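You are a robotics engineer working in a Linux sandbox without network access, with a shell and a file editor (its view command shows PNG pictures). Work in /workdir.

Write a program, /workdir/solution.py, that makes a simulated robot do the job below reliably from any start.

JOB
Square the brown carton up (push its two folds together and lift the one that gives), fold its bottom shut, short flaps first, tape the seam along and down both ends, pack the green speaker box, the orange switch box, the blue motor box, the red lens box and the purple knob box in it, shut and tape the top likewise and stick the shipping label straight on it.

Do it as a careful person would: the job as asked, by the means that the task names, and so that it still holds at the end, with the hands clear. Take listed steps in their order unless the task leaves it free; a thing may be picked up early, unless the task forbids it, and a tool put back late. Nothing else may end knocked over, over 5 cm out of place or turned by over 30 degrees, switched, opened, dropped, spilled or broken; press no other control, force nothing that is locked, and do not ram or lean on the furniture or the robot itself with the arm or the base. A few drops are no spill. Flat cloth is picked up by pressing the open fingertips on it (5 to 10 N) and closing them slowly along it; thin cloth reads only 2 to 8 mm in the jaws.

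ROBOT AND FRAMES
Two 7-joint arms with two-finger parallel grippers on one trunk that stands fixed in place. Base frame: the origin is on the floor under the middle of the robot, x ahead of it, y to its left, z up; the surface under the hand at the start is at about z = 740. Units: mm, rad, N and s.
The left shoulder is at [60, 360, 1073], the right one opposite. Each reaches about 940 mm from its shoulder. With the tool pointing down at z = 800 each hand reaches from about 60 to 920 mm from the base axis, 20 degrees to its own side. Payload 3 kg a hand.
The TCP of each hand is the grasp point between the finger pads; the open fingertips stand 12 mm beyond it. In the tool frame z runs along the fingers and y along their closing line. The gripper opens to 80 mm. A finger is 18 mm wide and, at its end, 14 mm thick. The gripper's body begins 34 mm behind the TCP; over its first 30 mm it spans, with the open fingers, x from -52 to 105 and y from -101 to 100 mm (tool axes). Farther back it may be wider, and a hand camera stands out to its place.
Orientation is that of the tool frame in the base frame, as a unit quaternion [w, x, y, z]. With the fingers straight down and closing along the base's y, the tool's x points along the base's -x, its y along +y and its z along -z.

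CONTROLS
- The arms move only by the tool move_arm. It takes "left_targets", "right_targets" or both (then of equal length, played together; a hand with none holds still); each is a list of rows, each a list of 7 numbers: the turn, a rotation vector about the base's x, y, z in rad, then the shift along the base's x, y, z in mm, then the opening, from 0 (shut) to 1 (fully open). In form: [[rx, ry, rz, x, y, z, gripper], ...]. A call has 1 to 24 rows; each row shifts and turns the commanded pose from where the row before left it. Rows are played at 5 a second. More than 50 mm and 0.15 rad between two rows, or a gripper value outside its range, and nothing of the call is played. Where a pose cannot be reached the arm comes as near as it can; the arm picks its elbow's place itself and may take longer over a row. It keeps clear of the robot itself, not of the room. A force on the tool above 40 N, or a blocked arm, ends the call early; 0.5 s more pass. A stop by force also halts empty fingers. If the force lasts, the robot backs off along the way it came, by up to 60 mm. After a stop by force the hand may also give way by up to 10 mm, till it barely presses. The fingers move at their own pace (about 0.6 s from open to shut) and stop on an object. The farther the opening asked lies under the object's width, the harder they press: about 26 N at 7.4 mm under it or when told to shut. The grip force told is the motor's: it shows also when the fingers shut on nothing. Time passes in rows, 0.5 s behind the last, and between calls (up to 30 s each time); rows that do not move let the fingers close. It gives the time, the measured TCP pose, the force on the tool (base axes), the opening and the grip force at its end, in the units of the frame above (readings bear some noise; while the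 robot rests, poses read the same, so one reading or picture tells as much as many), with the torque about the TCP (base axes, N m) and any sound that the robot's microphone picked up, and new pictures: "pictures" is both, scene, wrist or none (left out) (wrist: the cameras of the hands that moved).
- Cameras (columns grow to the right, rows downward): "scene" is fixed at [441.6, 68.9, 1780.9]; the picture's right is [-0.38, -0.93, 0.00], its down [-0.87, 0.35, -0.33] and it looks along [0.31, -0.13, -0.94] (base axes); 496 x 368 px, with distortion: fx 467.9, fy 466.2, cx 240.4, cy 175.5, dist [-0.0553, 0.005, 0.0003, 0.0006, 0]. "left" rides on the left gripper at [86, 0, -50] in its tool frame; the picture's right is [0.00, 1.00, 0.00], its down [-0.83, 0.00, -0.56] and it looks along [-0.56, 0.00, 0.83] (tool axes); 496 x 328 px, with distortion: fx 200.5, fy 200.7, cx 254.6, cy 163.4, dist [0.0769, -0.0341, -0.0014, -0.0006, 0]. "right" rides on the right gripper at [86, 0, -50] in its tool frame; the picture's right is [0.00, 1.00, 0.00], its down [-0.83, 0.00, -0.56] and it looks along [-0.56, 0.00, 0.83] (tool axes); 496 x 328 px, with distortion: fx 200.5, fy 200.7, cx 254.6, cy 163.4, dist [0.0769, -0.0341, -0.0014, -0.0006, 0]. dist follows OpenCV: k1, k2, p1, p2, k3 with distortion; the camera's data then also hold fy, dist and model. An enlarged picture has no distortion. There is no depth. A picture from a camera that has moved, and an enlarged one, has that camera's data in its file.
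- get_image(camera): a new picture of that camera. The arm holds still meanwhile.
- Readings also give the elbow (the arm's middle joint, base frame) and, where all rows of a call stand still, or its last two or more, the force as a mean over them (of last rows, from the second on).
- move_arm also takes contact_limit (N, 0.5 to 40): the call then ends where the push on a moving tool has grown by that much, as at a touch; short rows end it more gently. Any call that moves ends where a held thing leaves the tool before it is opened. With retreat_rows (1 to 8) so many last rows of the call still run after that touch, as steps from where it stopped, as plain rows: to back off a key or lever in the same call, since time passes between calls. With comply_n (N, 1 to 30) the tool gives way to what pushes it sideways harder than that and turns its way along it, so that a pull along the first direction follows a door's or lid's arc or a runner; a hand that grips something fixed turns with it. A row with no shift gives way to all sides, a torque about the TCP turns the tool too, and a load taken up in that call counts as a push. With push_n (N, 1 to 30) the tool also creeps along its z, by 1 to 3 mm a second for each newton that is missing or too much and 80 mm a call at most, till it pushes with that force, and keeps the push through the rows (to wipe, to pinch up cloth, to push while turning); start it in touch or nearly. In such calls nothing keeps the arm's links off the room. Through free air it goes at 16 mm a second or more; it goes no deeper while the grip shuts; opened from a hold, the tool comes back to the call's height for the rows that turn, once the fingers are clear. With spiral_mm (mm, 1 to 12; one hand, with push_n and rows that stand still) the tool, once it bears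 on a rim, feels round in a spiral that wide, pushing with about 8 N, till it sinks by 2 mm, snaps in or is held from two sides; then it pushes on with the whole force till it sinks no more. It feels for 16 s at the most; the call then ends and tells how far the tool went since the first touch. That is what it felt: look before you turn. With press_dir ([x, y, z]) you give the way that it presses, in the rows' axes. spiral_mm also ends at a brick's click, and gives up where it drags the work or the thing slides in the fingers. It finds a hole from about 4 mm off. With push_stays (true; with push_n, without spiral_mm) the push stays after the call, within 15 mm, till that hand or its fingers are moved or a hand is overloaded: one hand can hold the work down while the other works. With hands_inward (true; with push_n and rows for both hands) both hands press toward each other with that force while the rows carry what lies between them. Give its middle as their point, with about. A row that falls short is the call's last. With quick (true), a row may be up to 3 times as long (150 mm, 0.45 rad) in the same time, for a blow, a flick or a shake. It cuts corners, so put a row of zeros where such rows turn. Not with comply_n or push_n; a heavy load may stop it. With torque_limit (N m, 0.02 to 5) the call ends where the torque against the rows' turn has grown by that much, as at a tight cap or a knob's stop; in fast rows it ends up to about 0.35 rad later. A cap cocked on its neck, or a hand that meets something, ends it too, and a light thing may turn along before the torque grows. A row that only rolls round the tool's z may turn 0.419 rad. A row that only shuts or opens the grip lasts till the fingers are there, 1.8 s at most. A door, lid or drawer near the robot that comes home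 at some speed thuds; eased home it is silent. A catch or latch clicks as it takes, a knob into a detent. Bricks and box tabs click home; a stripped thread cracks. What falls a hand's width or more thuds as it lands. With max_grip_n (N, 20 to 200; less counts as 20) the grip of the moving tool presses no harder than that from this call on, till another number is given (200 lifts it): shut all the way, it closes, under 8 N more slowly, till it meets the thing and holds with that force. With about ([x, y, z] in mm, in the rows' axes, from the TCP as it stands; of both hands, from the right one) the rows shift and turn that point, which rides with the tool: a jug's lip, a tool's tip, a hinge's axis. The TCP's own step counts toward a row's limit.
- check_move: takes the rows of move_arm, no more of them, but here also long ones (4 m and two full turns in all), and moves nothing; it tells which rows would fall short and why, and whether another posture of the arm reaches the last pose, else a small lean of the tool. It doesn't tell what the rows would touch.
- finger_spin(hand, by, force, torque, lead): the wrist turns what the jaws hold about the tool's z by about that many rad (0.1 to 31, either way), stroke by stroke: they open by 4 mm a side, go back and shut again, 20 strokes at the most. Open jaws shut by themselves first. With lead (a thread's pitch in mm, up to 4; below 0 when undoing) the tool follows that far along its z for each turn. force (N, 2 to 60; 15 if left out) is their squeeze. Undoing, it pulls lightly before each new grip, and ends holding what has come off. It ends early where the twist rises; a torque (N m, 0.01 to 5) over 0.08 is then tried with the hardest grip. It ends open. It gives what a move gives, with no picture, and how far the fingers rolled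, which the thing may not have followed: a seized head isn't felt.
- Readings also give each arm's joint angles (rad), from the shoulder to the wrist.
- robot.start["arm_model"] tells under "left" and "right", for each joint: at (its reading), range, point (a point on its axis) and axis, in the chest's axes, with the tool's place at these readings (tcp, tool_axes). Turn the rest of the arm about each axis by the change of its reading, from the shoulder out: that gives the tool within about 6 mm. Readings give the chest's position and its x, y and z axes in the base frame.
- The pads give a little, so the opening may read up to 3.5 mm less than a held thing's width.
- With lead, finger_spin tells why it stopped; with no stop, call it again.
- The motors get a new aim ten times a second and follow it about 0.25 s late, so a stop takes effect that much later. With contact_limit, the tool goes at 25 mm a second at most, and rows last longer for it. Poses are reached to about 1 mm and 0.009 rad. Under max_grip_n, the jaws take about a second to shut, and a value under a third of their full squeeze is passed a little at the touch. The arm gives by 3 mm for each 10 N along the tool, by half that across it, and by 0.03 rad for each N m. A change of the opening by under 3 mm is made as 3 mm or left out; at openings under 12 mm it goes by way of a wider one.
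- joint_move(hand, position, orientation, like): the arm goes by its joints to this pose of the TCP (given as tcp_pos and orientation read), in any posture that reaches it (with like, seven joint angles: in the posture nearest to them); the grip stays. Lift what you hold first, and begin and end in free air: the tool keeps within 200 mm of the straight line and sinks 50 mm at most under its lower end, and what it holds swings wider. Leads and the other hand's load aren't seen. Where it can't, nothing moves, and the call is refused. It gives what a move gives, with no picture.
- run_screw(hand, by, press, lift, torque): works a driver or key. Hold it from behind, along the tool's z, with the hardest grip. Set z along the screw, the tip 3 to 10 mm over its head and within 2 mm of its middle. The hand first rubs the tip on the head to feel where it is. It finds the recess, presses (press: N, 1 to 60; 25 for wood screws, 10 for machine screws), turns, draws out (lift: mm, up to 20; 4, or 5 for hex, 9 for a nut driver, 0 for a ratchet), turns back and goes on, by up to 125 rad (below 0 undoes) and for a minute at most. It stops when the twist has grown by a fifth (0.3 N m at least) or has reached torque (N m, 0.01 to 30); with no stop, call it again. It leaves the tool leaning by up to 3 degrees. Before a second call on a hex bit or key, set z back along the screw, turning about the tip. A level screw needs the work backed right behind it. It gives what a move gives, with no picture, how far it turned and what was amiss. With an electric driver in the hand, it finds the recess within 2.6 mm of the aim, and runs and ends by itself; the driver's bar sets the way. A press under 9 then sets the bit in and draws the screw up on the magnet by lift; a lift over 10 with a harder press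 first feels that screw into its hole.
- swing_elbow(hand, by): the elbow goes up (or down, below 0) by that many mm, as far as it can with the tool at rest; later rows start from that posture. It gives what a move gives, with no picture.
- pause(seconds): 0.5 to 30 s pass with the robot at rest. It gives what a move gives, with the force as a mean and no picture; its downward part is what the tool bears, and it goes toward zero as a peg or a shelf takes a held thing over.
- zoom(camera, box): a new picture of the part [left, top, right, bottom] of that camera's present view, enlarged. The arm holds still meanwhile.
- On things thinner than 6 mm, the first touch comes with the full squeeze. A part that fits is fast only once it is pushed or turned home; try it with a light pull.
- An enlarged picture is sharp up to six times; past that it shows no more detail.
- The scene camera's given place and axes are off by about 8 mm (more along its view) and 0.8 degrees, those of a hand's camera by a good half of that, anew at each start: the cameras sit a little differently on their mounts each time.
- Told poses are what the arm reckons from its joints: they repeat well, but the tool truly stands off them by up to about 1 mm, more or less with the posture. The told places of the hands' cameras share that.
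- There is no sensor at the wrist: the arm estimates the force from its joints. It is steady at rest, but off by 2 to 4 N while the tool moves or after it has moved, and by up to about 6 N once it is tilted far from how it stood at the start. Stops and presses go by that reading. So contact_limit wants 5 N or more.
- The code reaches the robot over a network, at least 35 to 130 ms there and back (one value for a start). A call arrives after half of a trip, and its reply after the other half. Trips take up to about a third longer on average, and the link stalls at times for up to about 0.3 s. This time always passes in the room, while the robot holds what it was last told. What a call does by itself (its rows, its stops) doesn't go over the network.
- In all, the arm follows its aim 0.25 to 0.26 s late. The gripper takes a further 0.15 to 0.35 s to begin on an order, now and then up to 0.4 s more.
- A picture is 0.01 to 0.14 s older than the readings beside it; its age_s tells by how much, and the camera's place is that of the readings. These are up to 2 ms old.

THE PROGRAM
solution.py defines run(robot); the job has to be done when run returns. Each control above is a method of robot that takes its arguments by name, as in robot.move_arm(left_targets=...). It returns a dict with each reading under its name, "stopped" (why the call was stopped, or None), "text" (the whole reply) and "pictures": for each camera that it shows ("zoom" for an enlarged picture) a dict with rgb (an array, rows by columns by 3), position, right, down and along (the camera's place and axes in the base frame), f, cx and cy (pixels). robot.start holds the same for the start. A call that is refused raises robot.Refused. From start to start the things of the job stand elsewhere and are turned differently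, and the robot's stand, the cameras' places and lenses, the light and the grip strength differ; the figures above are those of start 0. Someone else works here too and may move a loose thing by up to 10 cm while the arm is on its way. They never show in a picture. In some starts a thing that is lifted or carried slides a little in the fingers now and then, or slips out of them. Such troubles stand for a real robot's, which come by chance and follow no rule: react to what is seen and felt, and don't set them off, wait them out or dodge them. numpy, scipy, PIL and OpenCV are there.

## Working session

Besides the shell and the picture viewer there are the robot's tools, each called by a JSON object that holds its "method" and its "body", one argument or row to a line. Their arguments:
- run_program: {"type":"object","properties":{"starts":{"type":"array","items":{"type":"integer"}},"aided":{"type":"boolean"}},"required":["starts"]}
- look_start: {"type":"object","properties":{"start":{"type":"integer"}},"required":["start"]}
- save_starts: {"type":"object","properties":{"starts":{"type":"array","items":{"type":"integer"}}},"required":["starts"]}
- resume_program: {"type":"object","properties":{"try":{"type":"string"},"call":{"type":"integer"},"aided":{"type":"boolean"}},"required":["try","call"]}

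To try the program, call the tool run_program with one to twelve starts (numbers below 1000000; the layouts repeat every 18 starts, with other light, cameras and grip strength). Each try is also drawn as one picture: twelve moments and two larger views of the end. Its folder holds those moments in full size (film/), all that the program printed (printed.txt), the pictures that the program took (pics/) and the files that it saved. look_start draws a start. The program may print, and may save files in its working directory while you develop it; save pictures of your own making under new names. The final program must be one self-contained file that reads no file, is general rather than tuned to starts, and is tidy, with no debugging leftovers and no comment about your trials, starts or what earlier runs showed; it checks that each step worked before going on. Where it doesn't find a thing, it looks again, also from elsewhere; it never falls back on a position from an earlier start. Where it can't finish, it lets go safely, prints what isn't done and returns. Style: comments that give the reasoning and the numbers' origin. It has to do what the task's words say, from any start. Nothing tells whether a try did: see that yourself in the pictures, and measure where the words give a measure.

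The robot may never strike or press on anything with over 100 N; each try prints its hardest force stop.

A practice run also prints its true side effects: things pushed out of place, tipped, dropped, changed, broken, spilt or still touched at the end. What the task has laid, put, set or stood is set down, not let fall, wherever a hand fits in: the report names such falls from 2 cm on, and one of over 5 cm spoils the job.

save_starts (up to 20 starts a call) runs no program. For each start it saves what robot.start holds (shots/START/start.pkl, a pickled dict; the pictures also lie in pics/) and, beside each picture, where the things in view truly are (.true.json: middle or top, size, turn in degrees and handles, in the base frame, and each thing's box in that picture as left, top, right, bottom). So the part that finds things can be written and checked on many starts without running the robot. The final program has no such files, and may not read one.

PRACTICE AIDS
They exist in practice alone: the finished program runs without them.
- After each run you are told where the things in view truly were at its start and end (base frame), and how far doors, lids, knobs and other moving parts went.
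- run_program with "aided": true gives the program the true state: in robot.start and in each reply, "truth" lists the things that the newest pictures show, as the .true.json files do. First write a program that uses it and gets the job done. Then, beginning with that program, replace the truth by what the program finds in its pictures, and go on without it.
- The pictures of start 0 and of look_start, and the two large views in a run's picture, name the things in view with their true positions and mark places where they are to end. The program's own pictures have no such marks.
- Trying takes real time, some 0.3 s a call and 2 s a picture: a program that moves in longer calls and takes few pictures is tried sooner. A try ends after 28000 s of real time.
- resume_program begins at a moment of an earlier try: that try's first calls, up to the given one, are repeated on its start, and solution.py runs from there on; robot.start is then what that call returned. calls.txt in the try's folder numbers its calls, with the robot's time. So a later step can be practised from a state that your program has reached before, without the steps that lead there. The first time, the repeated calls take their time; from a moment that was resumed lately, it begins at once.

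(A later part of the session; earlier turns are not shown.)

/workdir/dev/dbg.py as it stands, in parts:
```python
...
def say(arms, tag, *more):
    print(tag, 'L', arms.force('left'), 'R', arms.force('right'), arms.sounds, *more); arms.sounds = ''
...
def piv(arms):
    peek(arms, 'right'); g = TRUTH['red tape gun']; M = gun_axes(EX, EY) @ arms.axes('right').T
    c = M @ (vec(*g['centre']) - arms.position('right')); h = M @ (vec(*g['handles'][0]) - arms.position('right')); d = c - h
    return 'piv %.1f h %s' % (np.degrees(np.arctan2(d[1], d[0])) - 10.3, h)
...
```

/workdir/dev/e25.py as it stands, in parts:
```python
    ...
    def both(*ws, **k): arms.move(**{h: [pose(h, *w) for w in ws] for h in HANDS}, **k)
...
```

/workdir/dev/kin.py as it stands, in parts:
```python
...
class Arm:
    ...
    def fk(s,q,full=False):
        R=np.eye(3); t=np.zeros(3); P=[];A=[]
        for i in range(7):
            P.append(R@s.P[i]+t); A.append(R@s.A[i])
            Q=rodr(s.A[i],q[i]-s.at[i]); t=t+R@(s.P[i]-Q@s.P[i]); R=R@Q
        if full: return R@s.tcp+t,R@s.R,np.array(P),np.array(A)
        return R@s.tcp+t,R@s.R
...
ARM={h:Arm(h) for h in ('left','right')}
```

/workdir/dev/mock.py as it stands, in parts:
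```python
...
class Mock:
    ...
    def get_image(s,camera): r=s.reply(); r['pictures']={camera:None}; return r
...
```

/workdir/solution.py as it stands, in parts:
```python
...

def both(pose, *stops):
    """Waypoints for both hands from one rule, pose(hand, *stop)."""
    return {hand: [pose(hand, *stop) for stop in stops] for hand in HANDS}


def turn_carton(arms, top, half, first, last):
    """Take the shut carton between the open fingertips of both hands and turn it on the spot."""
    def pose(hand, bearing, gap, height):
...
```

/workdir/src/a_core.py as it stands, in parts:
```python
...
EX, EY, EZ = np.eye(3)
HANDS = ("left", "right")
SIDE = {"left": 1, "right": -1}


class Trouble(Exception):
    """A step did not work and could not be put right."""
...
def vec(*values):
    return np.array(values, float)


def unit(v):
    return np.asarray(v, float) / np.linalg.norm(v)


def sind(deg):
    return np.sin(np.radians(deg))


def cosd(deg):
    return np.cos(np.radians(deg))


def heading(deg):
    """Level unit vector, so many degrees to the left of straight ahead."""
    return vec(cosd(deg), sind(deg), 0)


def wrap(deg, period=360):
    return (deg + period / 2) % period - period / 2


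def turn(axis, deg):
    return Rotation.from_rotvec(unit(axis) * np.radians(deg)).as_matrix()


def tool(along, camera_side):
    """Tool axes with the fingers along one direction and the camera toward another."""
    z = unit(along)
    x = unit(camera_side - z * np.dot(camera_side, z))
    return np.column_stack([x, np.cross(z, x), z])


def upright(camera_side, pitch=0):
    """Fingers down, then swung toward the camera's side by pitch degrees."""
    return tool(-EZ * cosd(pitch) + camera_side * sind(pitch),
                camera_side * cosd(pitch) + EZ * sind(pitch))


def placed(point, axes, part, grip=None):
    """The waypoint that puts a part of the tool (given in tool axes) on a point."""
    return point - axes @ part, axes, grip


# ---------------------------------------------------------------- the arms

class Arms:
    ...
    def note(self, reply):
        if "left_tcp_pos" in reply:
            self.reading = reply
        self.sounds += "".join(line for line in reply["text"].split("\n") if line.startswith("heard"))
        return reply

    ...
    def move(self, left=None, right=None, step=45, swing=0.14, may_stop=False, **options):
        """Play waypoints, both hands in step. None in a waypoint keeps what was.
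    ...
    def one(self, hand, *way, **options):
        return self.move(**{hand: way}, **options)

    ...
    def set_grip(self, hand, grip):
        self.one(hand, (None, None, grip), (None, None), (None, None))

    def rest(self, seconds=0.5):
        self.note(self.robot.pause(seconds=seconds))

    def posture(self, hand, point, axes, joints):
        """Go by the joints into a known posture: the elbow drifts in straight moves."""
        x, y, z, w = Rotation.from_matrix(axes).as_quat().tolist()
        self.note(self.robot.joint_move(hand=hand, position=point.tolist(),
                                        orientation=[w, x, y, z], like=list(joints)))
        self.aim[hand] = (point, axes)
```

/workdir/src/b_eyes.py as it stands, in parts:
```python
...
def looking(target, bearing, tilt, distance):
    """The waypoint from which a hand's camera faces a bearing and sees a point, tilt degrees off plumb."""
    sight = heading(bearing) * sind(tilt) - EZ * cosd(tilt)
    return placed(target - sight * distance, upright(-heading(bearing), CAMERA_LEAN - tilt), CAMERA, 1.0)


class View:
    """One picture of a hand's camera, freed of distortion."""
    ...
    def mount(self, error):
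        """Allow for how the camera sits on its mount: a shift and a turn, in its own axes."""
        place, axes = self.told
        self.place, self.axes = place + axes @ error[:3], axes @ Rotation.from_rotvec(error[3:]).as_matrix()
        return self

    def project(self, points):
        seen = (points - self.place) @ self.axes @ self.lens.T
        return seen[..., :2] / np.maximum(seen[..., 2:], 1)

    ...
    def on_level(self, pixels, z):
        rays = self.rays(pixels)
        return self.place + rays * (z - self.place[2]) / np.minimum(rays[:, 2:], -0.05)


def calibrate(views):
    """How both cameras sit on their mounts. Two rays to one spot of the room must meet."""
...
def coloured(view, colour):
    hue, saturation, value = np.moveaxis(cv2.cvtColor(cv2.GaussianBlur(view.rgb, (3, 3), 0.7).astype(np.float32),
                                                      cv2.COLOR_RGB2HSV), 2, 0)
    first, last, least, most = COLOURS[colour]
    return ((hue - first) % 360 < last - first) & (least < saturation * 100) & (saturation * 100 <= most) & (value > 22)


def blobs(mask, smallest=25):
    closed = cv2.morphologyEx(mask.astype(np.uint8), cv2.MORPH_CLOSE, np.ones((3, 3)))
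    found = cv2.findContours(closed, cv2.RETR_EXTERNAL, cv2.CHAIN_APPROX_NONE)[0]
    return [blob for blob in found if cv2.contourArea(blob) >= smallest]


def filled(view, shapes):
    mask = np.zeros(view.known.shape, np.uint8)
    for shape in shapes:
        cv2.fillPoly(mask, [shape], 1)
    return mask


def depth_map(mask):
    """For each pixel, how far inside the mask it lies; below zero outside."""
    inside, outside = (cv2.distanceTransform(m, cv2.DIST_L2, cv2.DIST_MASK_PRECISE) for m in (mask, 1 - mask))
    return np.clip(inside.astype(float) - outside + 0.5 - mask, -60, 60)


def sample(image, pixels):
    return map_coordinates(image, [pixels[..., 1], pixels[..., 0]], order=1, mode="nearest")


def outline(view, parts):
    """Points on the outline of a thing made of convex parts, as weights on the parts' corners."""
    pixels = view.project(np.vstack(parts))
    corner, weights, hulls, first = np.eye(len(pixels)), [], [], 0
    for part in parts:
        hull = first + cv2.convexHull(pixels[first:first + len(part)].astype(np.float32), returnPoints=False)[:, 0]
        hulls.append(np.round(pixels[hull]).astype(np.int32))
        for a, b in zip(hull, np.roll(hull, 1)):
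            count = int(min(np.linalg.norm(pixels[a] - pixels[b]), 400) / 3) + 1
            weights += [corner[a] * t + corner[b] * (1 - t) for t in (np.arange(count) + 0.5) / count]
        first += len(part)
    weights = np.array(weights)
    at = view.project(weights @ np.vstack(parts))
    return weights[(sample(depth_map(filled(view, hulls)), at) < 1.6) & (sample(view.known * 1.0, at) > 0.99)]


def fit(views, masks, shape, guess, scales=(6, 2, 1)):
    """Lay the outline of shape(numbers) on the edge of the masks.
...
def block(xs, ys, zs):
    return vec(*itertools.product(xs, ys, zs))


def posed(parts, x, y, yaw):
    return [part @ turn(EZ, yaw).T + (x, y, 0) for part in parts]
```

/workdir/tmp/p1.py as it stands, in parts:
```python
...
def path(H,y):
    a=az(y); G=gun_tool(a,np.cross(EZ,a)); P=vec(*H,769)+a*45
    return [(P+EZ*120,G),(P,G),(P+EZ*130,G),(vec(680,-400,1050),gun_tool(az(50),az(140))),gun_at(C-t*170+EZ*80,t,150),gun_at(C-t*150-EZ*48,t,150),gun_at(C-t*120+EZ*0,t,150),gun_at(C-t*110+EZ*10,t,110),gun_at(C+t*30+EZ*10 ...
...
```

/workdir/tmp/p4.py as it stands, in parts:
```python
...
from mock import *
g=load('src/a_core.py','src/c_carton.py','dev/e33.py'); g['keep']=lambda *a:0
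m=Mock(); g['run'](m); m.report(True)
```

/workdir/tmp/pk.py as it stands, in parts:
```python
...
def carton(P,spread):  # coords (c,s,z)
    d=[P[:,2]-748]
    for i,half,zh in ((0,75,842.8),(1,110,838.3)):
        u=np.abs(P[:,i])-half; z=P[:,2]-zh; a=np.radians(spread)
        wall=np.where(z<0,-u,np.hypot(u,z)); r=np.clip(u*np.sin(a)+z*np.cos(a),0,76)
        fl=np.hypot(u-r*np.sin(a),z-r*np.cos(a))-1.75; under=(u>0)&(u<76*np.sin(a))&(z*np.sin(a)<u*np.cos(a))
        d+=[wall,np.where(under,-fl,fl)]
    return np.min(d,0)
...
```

```bash
cd /workdir; python3 - <<'EOF'
s=open('src/b_eyes.py').read()
s=s.replace("(sample(depth_map(filled(view, hulls)), at) < 1.6)","(sample(depth_map(whole), at) < 1.6)")
s=s.replace("    at = view.project(weights @ np.vstack(parts))\n","    at, whole = view.project(weights @ np.vstack(parts)), filled(view, blobs(filled(view, hulls)))\n")
s+='''

def best_fit(views, masks, shape, guesses, enough=0.85):
    """The best fit from several first guesses, which are tried until one is good enough."""
    best = None, 0.0
    for guess in guesses:
        best = max(best, fit(views, masks, shape, vec(*guess)), key=lambda found: found[1])
        if best[1] > enough:
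            break
    return best


def middle_of(view, blob, z):
    moments = cv2.moments(blob)
    return view.on_level(vec((moments["m10"], moments["m01"])) / moments["m00"], z)[0]


class Eyes:
    """Takes pictures with the hands' cameras."""

    def __init__(self, arms):
        self.arms = arms
        self.errors = {hand: np.zeros(6) for hand in HANDS}

    def view(self, hand):
        picture = self.arms.note(self.arms.robot.get_image(camera=hand))["pictures"][hand]
        return View(hand, picture).mount(self.errors[hand])

    def survey(self):
        """Look over the whole table with both hands, and calibrate their cameras on the way."""
        def pose(hand, x, y, z, bearing, tilt, distance):
            return looking(vec(x, y * SIDE[hand], z), bearing * SIDE[hand], tilt, distance)

        stops = ((800, 330, 740, 35, 35, 430), (760, 260, 740, 0, 30, 480), (900, 150, 800, 0, 55, 400),
                 (820, 60, 740, -40, 35, 430), (760, 40, 740, -80, 30, 400))
        for hand in reversed(HANDS):
            self.arms.posture(hand, *pose(hand, *stops[0])[:2], (0.15, 0.25, 0.05, 1.8, 0, 1.05, 0.8))
        views = []
        for stop in stops:
            self.arms.move(**both(pose, stop))
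            views += [self.view(hand) for hand in HANDS]
        self.errors = calibrate(views)
        return views

    def overview(self, point, hands=HANDS, bearing=65, tilt=38):
        """Raise the hands and look at a point from its left and its right."""
        arms = self.arms
        arms.move(**{hand: [(vec(*arms.aim[hand][0][:2], max(arms.aim[hand][0][2], 1060)), None)] for hand in hands},
                  may_stop=True)
        for hand in hands:
            arms.posture(hand, *looking(point, -bearing * SIDE[hand], tilt, 400)[:2], (0.05, 0.3, 0.2, 1.75, -0.2, 1.1, -0.8))
        arms.move(**{hand: [(None, None, 1.0)] * 4 for hand in hands})
        return [self.view(hand) for hand in hands]
'''
open('src/b_eyes.py','w').write(s)
s=open('src/a_core.py').read()
s=s.replace('''# ---------------------------------------------------------------- the arms
''','''def both(pose, *stops):
    """Waypoints for both hands from one rule, pose(hand, *stop)."""
    return {hand: [pose(hand, *stop) for stop in stops] for hand in HANDS}


# ---------------------------------------------------------------- the arms
''')
s=s.replace('''SIDE = {"left": 1, "right": -1}
''','''SIDE = {"left": 1, "right": -1}
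SHOULDER = {hand: np.array([60.0, 360.0 * SIDE[hand], 1073.0]) for hand in HANDS}
TABLE = 740.0
''')
s=s.replace('''def wrap(deg''','''def bearing_of(v):
    return np.degrees(np.arctan2(v[1], v[0]))


def wrap(deg''')
s=s.replace('''def unit(v):''','''def level(point, z=0):
    """The point moved plumb to a height."""
    return vec(point[0], point[1], z)


def unit(v):''')
open('src/a_core.py','w').write(s)
EOF
cat > src/c_carton.py <<'EOF'


# ---------------------------------------------------------------- the carton: its shape, and finding it

# The carton's measures. Its hinges lie on the inner faces; heights count from the walls' middle.
HALF_LONG, HALF_WIDE, BOARD = 110.0, 75.0, 3.5
SHORT_HINGE, LONG_HINGE, FLAP = 46.0, 50.5, 76.0
SHUT_END, OPEN_END = LONG_HINGE + BOARD, LONG_HINGE + FLAP
# The seam points 115 degrees to the left during the work: with the seam square to the robot,
# the right wrist would pass through its straight posture as it tapes.
SEAM = 115.0
STANDING, SHUT = (0, 0, 0, 0), (90, 90, 90, 90)   # flap angles: left, right, far, near


class Carton:
    """The standing carton's own frame: along the seam to the left, across it to the far side, and up."""

    def __init__(self, centre, seam, foot, flaps=SHUT):
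        self.centre, self.seam, self.foot, self.flaps = level(centre), seam, foot, flaps
        self.along, self.far = heading(seam), heading(seam - 90)

    def at(self, along, far, up):
        """foot is how far the lower end stands out from the walls' middle."""
        return self.centre + self.along * along + self.far * far + EZ * (TABLE + self.foot + up)

    def short_flap(self, hand):
        """Hinge and outward direction of the upper short flap on that hand's side."""
        return self.at(HALF_LONG * SIDE[hand], 0, SHORT_HINGE), self.along * SIDE[hand]

    def long_flap(self, hand):
        """The same for the long flap that the hand works: the far one is the left hand's."""
        return self.at(0, HALF_WIDE * SIDE[hand], LONG_HINGE), self.far * SIDE[hand]

    def parts(self):
        body = vec(*[self.at(*corner) for corner in block((-HALF_LONG - BOARD, HALF_LONG + BOARD),
                                                          (-HALF_WIDE - BOARD, HALF_WIDE + BOARD), (-self.foot, LONG_HINGE))])
        hinges = [self.short_flap(hand) + (HALF_WIDE,) for hand in HANDS] + [self.long_flap(hand) + (HALF_LONG,) for hand in HANDS]
        return [body] + [vec(*[on_flap(hinge, out, angle, radius, off) + np.cross(EZ, out) * side
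                               for radius, off, side in block((0, FLAP), (0, BOARD), (3 - half, half - 3))])
                         for (hinge, out, half), angle in zip(hinges, self.flaps)]


def on_flap(hinge, out, angle, radius, off):
    """A point that far from the hinge and off the inner face of a flap. Angle 0 stands, 90 is shut."""
    return hinge + (EZ * cosd(angle) - out * sind(angle)) * radius + (out * cosd(angle) + EZ * sind(angle)) * off


def find_card(views, shape, guess, height):
    """Fit a shape of the carton (x, y, turn, ...) to the brown in the views, also if it was moved."""
    found = [blobs(coloured(view, "brown"), 1500) for view in views]
    guesses = [guess]
    for view, large in zip(views, found):
        if large:
            shift = middle_of(view, max(large, key=cv2.contourArea), height) - np.vstack(shape(guess)).mean(axis=0)
            guesses += [np.r_[guess[:3] + vec(*shift[:2], twist), guess[3:]] for twist in (0, 25, -25)]
    return best_fit(views, [filled(view, large) for view, large in zip(views, found)], shape, guesses, 0.75)


def flat_shape(numbers):
    """The flat carton about the middle of the long wall that lies on the table; its x points to the right."""
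    return posed([block((-107, 107), (-OPEN_END, OPEN_END), (TABLE, TABLE + 4)),
                  block((-107, 257), (5 - OPEN_END, OPEN_END - 5), (TABLE + 4, TABLE + 7)),
                  block((43, 257), (-OPEN_END, OPEN_END), (TABLE + 9, TABLE + 12.5))], *numbers)


def lying_shape(far_end):
    """The carton on a long wall, an open end toward the robot; the last number is its lean to the left."""
    def shape(numbers):
        tube = block((-OPEN_END + 2, far_end), (-HALF_LONG - BOARD, HALF_LONG + BOARD), (-HALF_WIDE - BOARD, HALF_WIDE + BOARD))
        tube = tube @ vec(EX, EY, EY * sind(numbers[3]) + EZ * cosd(numbers[3]))
        return posed([tube + EZ * (TABLE - tube[:, 2].min())], *numbers[:3])
    return shape


def standing_shape(foot, flaps):
    """The standing carton; the flaps' angles are among the numbers unless they are given."""
    return lambda numbers: Carton(numbers, numbers[2], foot, flaps or numbers[3:]).parts()


# ---------------------------------------------------------------- the carton: handling it

FLAT_PLACE = vec(665, 55, -90)   # x, y and turn at which both arms have room to square the carton up


def slide_flat(arms, flat):
    """Press on the flat carton's walls with both hands and slide it to its place."""
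    def pose(hand, part, up):
        x, y, yaw = flat + (FLAT_PLACE - flat) * part
        point = vec(x, y, TABLE + 2 * BOARD + up) + heading(yaw) * (75 - 145 * SIDE[hand])
        return placed(point, upright(heading(yaw - 90), -14), vec(5, 0, 12), 0)

    arms.move(**both(pose, (0, 140), (0, 15)))
    arms.move(**both(pose, (0, -3)), step=6); say(arms, 'pressed')
    arms.move(**both(pose, *[(part, -3) for part in np.linspace(0, 1, 18)]), step=15); say(arms, 'slid')
    arms.move(**both(pose, (1, 15), (1, 140)))


def square_up(arms, flat):
    """Push the two folds together, lift the right one and bend the walls on past square."""
    right = heading(flat[2])
    ahead = np.cross(EZ, right)
    down = upright(-ahead)

    def at(u, up):
        return level(flat, TABLE + up) + right * u

    def stopper(inward, up=1.8, swing=0, lean=2):
        # The corner of the shut left fingertips, on the left fold.
        axes = turn(ahead, -lean) @ turn(EZ, -swing) @ down
        return placed(at(inward - HALF_LONG, up) + ahead * 9, axes, vec(-9, -14, 12), 0)

    def lifter(angle, shift=0, less=0, squeeze=0):
        # The edge of the shut right fingertips, on the arc of the fold that rises.
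        fold = (2 * HALF_WIDE - less) * vec(cosd(angle), sind(angle))
        fold -= unit(fold + (2 * HALF_LONG, 0)) * squeeze
        return placed(at(HALF_LONG + shift + fold[0], 4.5 + fold[1]), turn(ahead, 10) @ down, vec(0, 14, 12), 0)

    def press(*stops):
        # Each hand is aimed squeeze mm into the card: 2 N for each.
        arms.move(left=[stopper(squeeze, swing=swing, lean=2 * (swing == 0)) for _, squeeze, swing in stops],
                  right=[lifter(angle, squeeze=squeeze) for angle, squeeze, _ in stops])

    arms.move(left=[stopper(-20, 100), stopper(-8, 7), stopper(-2)],
              right=[(lifter(2, 30)[0] + EZ * 90, lifter(2)[1], 0), lifter(4, 8), lifter(2, 2)])
    press((2, 7, 0), (2, 7, 0))
    press(*[(angle, 9, 0) for angle in (3, 4, 6, 8, 11, 14, 17, 20, 24)]); say(arms, 'sq24', peeked(arms))
    press((24, 3.5, 0), (24, 3.5, 0))
    # The left hand's body would meet the rising wall: it turns its narrow side to it, later leans away.
    press(*[(24, 3.5, swing) for swing in np.linspace(7.5, 90, 12)])
    press(*[(angle, 3, 90) for angle in range(28, 49, 4)]); say(arms, 'sq48', peeked(arms))

    def raised(hand, angle, more=0):
        shift = np.interp(angle, (48, 52, 72), (0, 50, 140))
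        if hand == "right":
            return lifter(angle, shift, np.interp(angle, (48, 70), (3, 1)) + more)
        lean = max(0, angle - 49)
        up = max(1.8 + 10 * sind(lean), 106 * sind(lean) - 61 * cosd(lean) + 5)   # the camera clears the table
        inward = shift + 220 - np.sqrt(220 ** 2 - up ** 2) + np.interp(angle, (48, 90), (2.5, -1.5))
        return stopper(inward, up, 90, lean)

    arms.move(**both(raised, *[(angle,) for angle in (49, 50, 51, *range(52, 85, 4))]), step=15); say(arms, 'sq84', peeked(arms))
    arms.move(**both(raised, (88, 2), (92, 2), (95, 2), (95, 4), (95, 4)), step=15); say(arms, 'sq95', peeked(arms))
    point = arms.aim["left"][0]
    arms.one("left", *[(point - right * away + EZ * up, None)
                       for away, up in ((4, -2), (8, -3), (8, -3), (15, 5), (60, 70), (120, 220))])
    # The creases spring back by about 48 degrees, so the walls go on to 135.
    arms.one("right", *[raised("right", angle, 3) for angle in np.linspace(98, 135, 12)]); say(arms, 'sq135', peeked(arms))
    arms.rest(2)
    arms.one("right", *[raised("right", angle, 1 if angle > 100 else -1) for angle in np.linspace(132, 75, 18)])
    arms.shift("right", right * 30 + EZ * 150)
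    return np.r_[at(115, 0)[:2], flat[2] + 90, 0]


def stand_up(arms, lying, foot, spot):
    """Pinch the upper flap of the lying carton, swing it upright and set it on the spot."""
    middle, yaw = level(lying), lying[2]
    pinch = vec(-(OPEN_END - 13), HALF_WIDE * sind(lying[3]), HALF_WIDE + BOARD / 2)

    def pose(angle, lift, grip, back=0):
        frame = turn(EZ, yaw + (SEAM - 90 - yaw) * angle / 90) @ turn(EY, angle)
        height = foot * sind(angle) + (HALF_WIDE + BOARD) * cosd(angle) + lift
        centre = middle + (spot - middle) * angle / 90 + EZ * (TABLE + height)
        return centre + frame @ (pinch - EX * back), tool(frame[:, 0], frame[:, 1]), grip

    point, axes, _ = pose(0, 0, 0.5, 50)
    arms.one("left", (point + EZ * 130, turn(axes[:, 0], 45) @ axes, 0.5), (point, axes), pose(0, 0, 0.5))
    arms.set_grip("left", 0); say(arms, 'pinched', arms.width('left'))
    arms.one("left", pose(0, 10, 0), *[pose(angle, 20, 0) for angle in range(6, 91, 6)])
    arms.one("left", pose(90, 0, 0), step=5); say(arms, 'stood', arms.width('left'))
    arms.set_grip("left", 0.3)
    arms.one("left", pose(90, 90, 0.3))


def turn_carton(arms, carton, first, last, spot):
    """Take the shut carton between the open fingertips of both hands, turn it and bring it to the spot.
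    first and last are the bearings of the line between the hands."""
    half = HALF_LONG if abs(wrap(first - carton.seam, 180)) < 45 else HALF_WIDE

    def pose(hand, part, gap, height):
        out = heading(first + (last - first) * part) * SIDE[hand]
        point = carton.at(0, 0, SHUT_END + height) + (spot - carton.centre) * part + out * (half + BOARD + gap)
        return placed(point, upright(out, -6), vec(-9, 0, 8), 0.9)

    arms.move(**both(pose, (0, 30, 60), (0, 30, -20)))
    arms.move(**both(pose, (0, -2, -20)), step=8)
    arms.move(**both(pose, *[(part, -2, -20) for part in np.linspace(0, 1, int(abs(last - first) / 6) + 3)]), step=15)
    arms.move(**both(pose, (1, 10, -20)), step=6)
    arms.move(**both(pose, (1, 30, 60)))
    return Carton(spot, carton.seam + last - first, carton.foot)


def tip_over(arms, carton):
    """Lay the carton, which stands on its top flaps with the seam across, on its far side."""
    def pose(hand, angle, gap, back=0):
        out, ahead = carton.along * SIDE[hand], turn(carton.along, angle) @ carton.far
        height = OPEN_END * cosd(angle) + (HALF_WIDE + BOARD) * sind(angle) + 14 * min(1, 5 * sind(2 * angle))
        middle = carton.centre + carton.far * angle / 3 + EZ * (TABLE + height)
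        point = middle + out * (HALF_LONG + BOARD + gap) - ahead * (HALF_WIDE - 18 + back)
        return placed(point, tool(ahead * cosd(6) - out * sind(6), out), vec(-9, 0, 8), 0.75)

    def above(hand, pitch, far, up):
        axes = tool(turn(carton.along, pitch) @ carton.far, carton.along * SIDE[hand])
        return carton.at(175 * SIDE[hand], far, up), axes, 0.75

    arms.move(**both(above, (90, -50, 135), (45, -70, 95), (0, -80, 35)))
    arms.move(**both(pose, (0, 30)))
    arms.move(**both(pose, (0, -3)), step=8)
    arms.move(**both(pose, *[(angle, -3) for angle in (3, 6, *range(12, 85, 6), 87, 90)])); say(arms, 'tipped')
    arms.move(**both(pose, (90, 10)), step=6)
    arms.move(**both(pose, (90, 30, 100)))
    return np.r_[(carton.centre + carton.far * 30)[:2], carton.seam - 90, 0]


def spread_flaps(arms, carton):
    """Bend the top flaps out, opposite ones together so that the light carton stays."""
    def short(hand, angle, up=0):
        hinge, out = carton.short_flap(hand)
        return placed(on_flap(hinge, out, angle, 56, -6) + EZ * up, upright(out), vec(5, 0, 8), 0)

    def long(hand, angle, up=0):
        hinge, out = carton.long_flap(hand)
        pitch = np.interp(angle, (-90, 0), (10, -10) if hand == "left" else (-15, -20))
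        return placed(on_flap(hinge, out, angle, 56, -6) + EZ * up, upright(out, pitch), vec(5, 0, 8), 0)

    for pose, most in ((short, -108), (long, -95)):
        arms.move(**both(pose, (6, 60), (6,), *[(angle,) for angle in np.linspace(0, most, 12)]))
        arms.rest(4)
        arms.move(**both(pose, *[(angle,) for angle in np.linspace(most, -35, 8)], (-35, 70)))


def rising(angle):
    """The way (angle, up, away) of a fingertip that raises a flap from its angle to upright."""
    first = min(angle - 6, -12)
    return [(first, 90, 16), (first, 0, 16), *[(angle,) for angle in np.arange(first, -3, 10)]]


def fold_short_flaps(arms, carton, deepest):
    """Fold both short flaps in past shut and let the creases set. The inner finger of each open hand does it."""
    def pose(hand, angle, up=0, away=0):
        hinge, out = carton.short_flap(hand)
        if angle < 0:
            point = on_flap(hinge, out, angle, FLAP, 0) + out * 2 - EZ * 17
        else:
            point = on_flap(hinge, out, angle, max(44, 58 - angle / 2), 2) - EZ * 14 * min(0, cosd(angle))
        return placed(point + EZ * up + out * away, upright(carton.far * SIDE[hand]), vec(0, 54, 12), 1.0)

    arms.move(**both(pose, *rising(min(carton.flaps[:2])), *[(angle,) for angle in np.linspace(0, deepest, 12)]))
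    arms.rest(20); say(arms, 'shorts', peeked(arms))
    arms.move(**both(pose, (90,), (70,), (50,), (50, 70)))


def fold_long_flaps(arms, carton):
    """Fold the long flaps over the short ones. The left hand ends holding both down."""
    def hold_shorts(up):
        return placed(carton.at(0, -42, SHORT_HINGE + up), upright(-carton.far, -4), vec(0, 0, 12), 1.0)

    def pose(hand, angle, up=0, away=0):
        hinge, out = carton.long_flap(hand)
        if angle < 0:
            point = on_flap(hinge, out, angle, FLAP, 0) + out * 6 - EZ * 15
        else:
            point = on_flap(hinge, out, angle, max(54, 60 - angle / 3), 6)
        point = point + EZ * up + out * away + carton.along * (35 if hand == "left" else -55)
        pitch = np.interp(angle, (-70, 0, 64), (8, -5, -35) if hand == "left" else (0, 0, -22))
        return placed(point, upright(out, pitch), vec(-5, 0, 8), 0)

    far, near = rising(carton.flaps[2]), rising(carton.flaps[3])
    arms.move(left=[(arms.aim["left"][0] + (carton.along + carton.far) * 60, None), pose("left", *far[0])],
              right=[(None, None), hold_shorts(95)])
    arms.one("right", hold_shorts(45), hold_shorts(-2), step=12); say(arms, 'hold', peeked(arms))
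    arms.one("left", *[pose("left", *stop) for stop in far[1:]], *[pose("left", angle) for angle in range(0, 65, 8)])
    arms.one("right", hold_shorts(95), *[pose("right", *stop) for stop in near]); say(arms, 'near', peeked(arms))
    arms.move(left=[pose("left", max(64, angle + 8)) for angle in range(0, 73, 9)],
              right=[pose("right", angle) for angle in range(0, 73, 9)])
    arms.move(left=[pose("left", 84)], right=[pose("right", 86)], step=3)
    arms.rest(15); say(arms, 'longs', peeked(arms))
    arms.one("left", pose("left", 60), pose("left", 40), pose("left", 40, 50), on_seam(carton, 90), on_seam(carton, 50))
    arms.one("left", on_seam(carton, -3), step=8); say(arms, 'held', peeked(arms))
    arms.one("right", pose("right", 86, 100))


def on_seam(carton, up):
    """The left fingertips on both long flaps at the seam's left end, with the hand out of the gun's way."""
    axes = tool(-carton.along * cosd(40) - EZ * sind(40), EZ)
    return placed(carton.at(85, 0, SHUT_END + up), axes, vec(-9, 0, 10), 0.75)
EOF
cat > src/d_tape.py <<'EOF'


# ---------------------------------------------------------------- the tape gun

# The gun lies on its side. In its own frame x runs from the handle's middle to the head and y to the left.
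GUN_GRASP, GUN_HUB, GUN_ROLLER, ROLLER_RADIUS = vec(45, 0, 0), vec(130, 25, 24), vec(234, -35, 0), 12.5
GUN_LEVEL = TABLE + 29


def hub_shape(centre, axes=np.eye(3)):
    return vec(*[centre + axes @ heading(angle) * 34 for angle in range(0, 360, 20)])


def gun_shape(numbers):
    """The red parts of the lying gun: its handle, and the hub of its roll."""
    return posed([block((-58, 69), (-8.5, 8.5), (GUN_LEVEL - 16, GUN_LEVEL + 16)), hub_shape(GUN_HUB + EZ * GUN_LEVEL)], *numbers)


def find_gun(view):
    red = blobs(coloured(view, "red"), 60)
    middles = [middle_of(view, blob, GUN_LEVEL + 15) for blob in red]
    guesses = [(*handle[:2], bearing_of(hub - handle) - bearing_of(GUN_HUB))
               for handle, hub in itertools.permutations(middles, 2) if 90 < np.linalg.norm(hub - handle) < 170]
    return best_fit([view], [filled(view, red)], gun_shape, guesses)


def gun_axes(ahead, left):
    """The hand leans 26 degrees toward the gun's head: so its body rests on the handle and the gun cannot pivot."""
    return tool(-np.cross(ahead, left) * cosd(26) + ahead * sind(26), ahead)


def gun_grasp(gun, up=0):
    ahead = heading(gun[2])
    return level(gun, GUN_LEVEL + up) + ahead * GUN_GRASP[0], gun_axes(ahead, np.cross(EZ, ahead))


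# Halfway between the gun's place and the carton; it keeps the wrist inside its range.
GUN_WAY = (vec(680, -400, 1050), gun_axes(heading(50), heading(140)))


def take_gun(arms, eyes, gun):
    arms.posture("right", *gun_grasp(gun, 220), (1.2, 1.0, -1.35, 2.2, 1.75, 0.9, 1.7))
    arms.set_grip("right", 1.0)
    gun, share = find_gun(eyes.view("right")); say(arms, 'gun', gun, share, gun_truth())
    arms.one("right", gun_grasp(gun, 120) + (0.6,), gun_grasp(gun, 25))
    arms.one("right", gun_grasp(gun), step=5)
    arms.set_grip("right", 0); say(arms, 'gun gripped', arms.width('right'))
    arms.shift("right", EZ * 40, step=10)
    arms.one("right", gun_grasp(gun, 130), GUN_WAY, step=30, swing=0.1)
    return gun


def lay_gun_down(arms, gun):
    arms.one("right", GUN_WAY, gun_grasp(gun, 130), gun_grasp(gun, 15), step=30, swing=0.1)
    arms.one("right", gun_grasp(gun, 1), step=5)
    arms.set_grip("right", 0.6)
    arms.shift("right", EZ * 220)


def lay_strip(arms, carton):
    def roller(point, lean):
        ahead = -EZ * sind(lean) - carton.along * cosd(lean)
        left = EZ * cosd(lean) - carton.along * sind(lean)
        reach = GUN_ROLLER - GUN_GRASP
        return point - ahead * reach[0] - left * reach[1], gun_axes(ahead, left)

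    def wall(depth, gap):
        return roller(carton.at(-(HALF_LONG + BOARD + ROLLER_RADIUS + gap), 0, SHUT_END - depth + gap * 0.4), 143)

    def seam(along, gap):
        return roller(carton.at(along, 0, SHUT_END + ROLLER_RADIUS + gap), 110)

    arms.one("right", wall(-80, 30), wall(48, 12), step=30, swing=0.1)
    for depth in (48, 30, 10):
        arms.one("right", wall(depth, 6), step=10)
        for gap in np.arange(1, -9, -1.5):
            arms.sounds = ""
            arms.one("right", wall(depth, gap), step=3)
            if "rip" in arms.sounds:
                break
        say(arms, 'wall %d %.1f' % (depth, gap))
        arms.one("right", wall(depth, 6), step=5)
    arms.one("right", wall(-15, 4), seam(-104, 5), step=10, swing=0.06)
    for gap in np.arange(1, -9, -1.5):
        arms.one("right", seam(-104, gap), step=3)
        if "rip" in arms.sounds:
            break
    say(arms, 'top %.1f' % gap)
    for along in range(-84, 17, 20):
        arms.one("right", seam(along, gap - 2), step=7); say(arms, along)
    arms.one("right", seam(along, 100), seam(-150, 110), step=20); say(arms, 'lifted', piv(arms))
EOF
cat > src/e_boxes.py <<'EOF'


# ---------------------------------------------------------------- the boxes

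BOXES = {"green": "speaker", "orange": "switch", "blue": "motor", "red": "lens", "purple": "knob"}
BOX_SIZE = 75.0, 50.0, 34.0
BOX_TOP, BOX_PITCH = TABLE + BOX_SIZE[2], 23
# For each box in turn: the grasp point along the seam and its height as it is let go, and the hand's roll.
PLACES = ((50, 787, 27), (-56, 791, -27), (0, 776, 0), (52, 819, 18), (-52, 820, -18))


def box_shape(numbers):
    length, width, height = BOX_SIZE
    return posed([block((-length / 2, length / 2), (-width / 2, width / 2), (TABLE, TABLE + height))], *numbers)


def find_box(view, colour):
    """x, y and turn of the box of that colour on the table, and the share of its outline that fits."""
    best = None, 0.0
    for blob in blobs(cv2.dilate(coloured(view, colour).astype(np.uint8), np.ones((5, 5))), 150):
        middle = middle_of(view, blob, BOX_TOP - 15)
        if 450 < middle[0] < 1050 and -350 < middle[1] < 650:
            # The hull closes over the white print.
            hull = cv2.convexHull(cv2.findNonZero(filled(view, [blob]) & coloured(view, colour)))
            found = best_fit([view], [filled(view, [hull])], box_shape, [(*middle[:2], yaw) for yaw in (0, 60, 120)], 0.9)
            best = max(best, found, key=lambda found: found[1])
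    return best


def box_grasp(box, up=0):
    bearing = bearing_of(level(box) - SHOULDER["left"])
    camera = bearing + 50 + wrap(box[2] - bearing - 50, 180)
    return level(box, BOX_TOP - 4 + up), upright(heading(camera), BOX_PITCH)


def box_reach(box):
    """How far the wrist, 290 mm up the tool, is from the shoulder as the box is taken; the arm spans 790."""
    point, axes = box_grasp(box)
    return np.linalg.norm(point - axes[:, 2] * 290 - SHOULDER["left"])


def in_the_way(box, carton):
    """Whether the box lies where the carton is worked on, or the hand that takes it would meet a spread flap."""
    point, axes = box_grasp(box)
    body = point + block(np.linspace(-55, 111, 8), np.linspace(-101, 101, 9), (-36, -110)) @ axes.T - carton.centre
    body = body[np.tile(np.repeat([1, 1, 1, 1, 0, 0, 0, 0], 9) | (np.arange(72) % 9 == 4), (2, 1)).T.ravel() > 0]
    along, far = abs(body @ carton.along), abs(body @ carton.far)
    spread = 75 + 15
    return box[1] < 225 or np.any((along < HALF_LONG + spread) & (far < HALF_WIDE + 15)
                                  | (along < HALF_LONG + 15) & (far < HALF_WIDE + spread))


def parking_place(others, carton, farthest):
    """A free place, far to the left, from which a box can later be taken."""
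    places = [vec(x, y, SEAM - 90) for y in np.arange(farthest, 220, -10) for x in range(600, 880, 10)]
    for place in places:
        if (all(np.linalg.norm((place - other)[:2]) > (90 if abs(wrap(other[2] - place[2], 180)) < 10 else 102) for other in others)
                and box_reach(place) < 770 and not in_the_way(place, carton)):
            return place
    return None


def draw_nearer(arms, box):
    out = unit(level(level(box) - SHOULDER["left"]))

    def pose(back, up):
        return placed(level(box, BOX_TOP + up) - out * back, upright(out, 35), vec(-9, 0, 12), 0.15)

    arms.one("left", pose(20, 120), pose(0, 10))
    arms.one("left", pose(0, -3), step=5)
    arms.one("left", pose(70, -3), step=15)
    arms.one("left", pose(70, 150))


def put_in(arms, carton, place):
    along, height, roll = place
    axes = turn(carton.far, roll) @ upright(carton.far, BOX_PITCH)
    target = level(carton.at(along, 13 if roll else 17, 0), height)
    arms.one("left", (level(arms.aim["left"][0], 950), None), (level(target, 950), axes), (target + EZ * 30, axes))
    arms.one("left", (target, axes), step=8); say(arms, 'down')
    arms.set_grip("left", 0.74)
    arms.one("left", (level(target, 950), None))


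def widen_gap(arms, carton):
    axes = upright(carton.far, BOX_PITCH)
    point = level(carton.at(0, 17, 0), 782)
    arms.one("left", (point + EZ * 140, axes, 0), (point, axes))
    for grip in (0.3, 0.6, 0.9):
        arms.set_grip("left", grip)
    say(arms, 'widened', arms.width('left'))
    arms.set_grip("left", 0.6)
    arms.shift("left", EZ * 170)
EOF
python3 - <<'EOF'
import sys; sys.path.insert(0,'/workdir/dev')
from mock import *
p,R,P,A=ARM['left'].fk(np.array([0.1,0.3,0.1,1.8,0,1,0.2]),True); print([np.round(R.T@(x-p)) for x in P[3:]]); print(ARM['left'].rng.T, ARM['right'].rng.T, P[0],P[1])
EOF
```

```text
[array([ 447.,   91., -345.]), array([  86.,   17., -207.]), array([  86.,   17., -207.]), array([  -0.,   -0., -100.])]
[[-2.86 -1.73 -2.86  0.1  -2.86 -0.58 -3.65]
 [ 2.86  1.73  2.86  3.04  2.86  3.12  2.08]] [[-2.86 -1.73 -2.86  0.1  -2.86 -0.58 -3.65]
 [ 2.86  1.73  2.86  3.04  2.86  3.12  2.08]] [  60.  360. 1073.] [  60.  360. 1073.]
```

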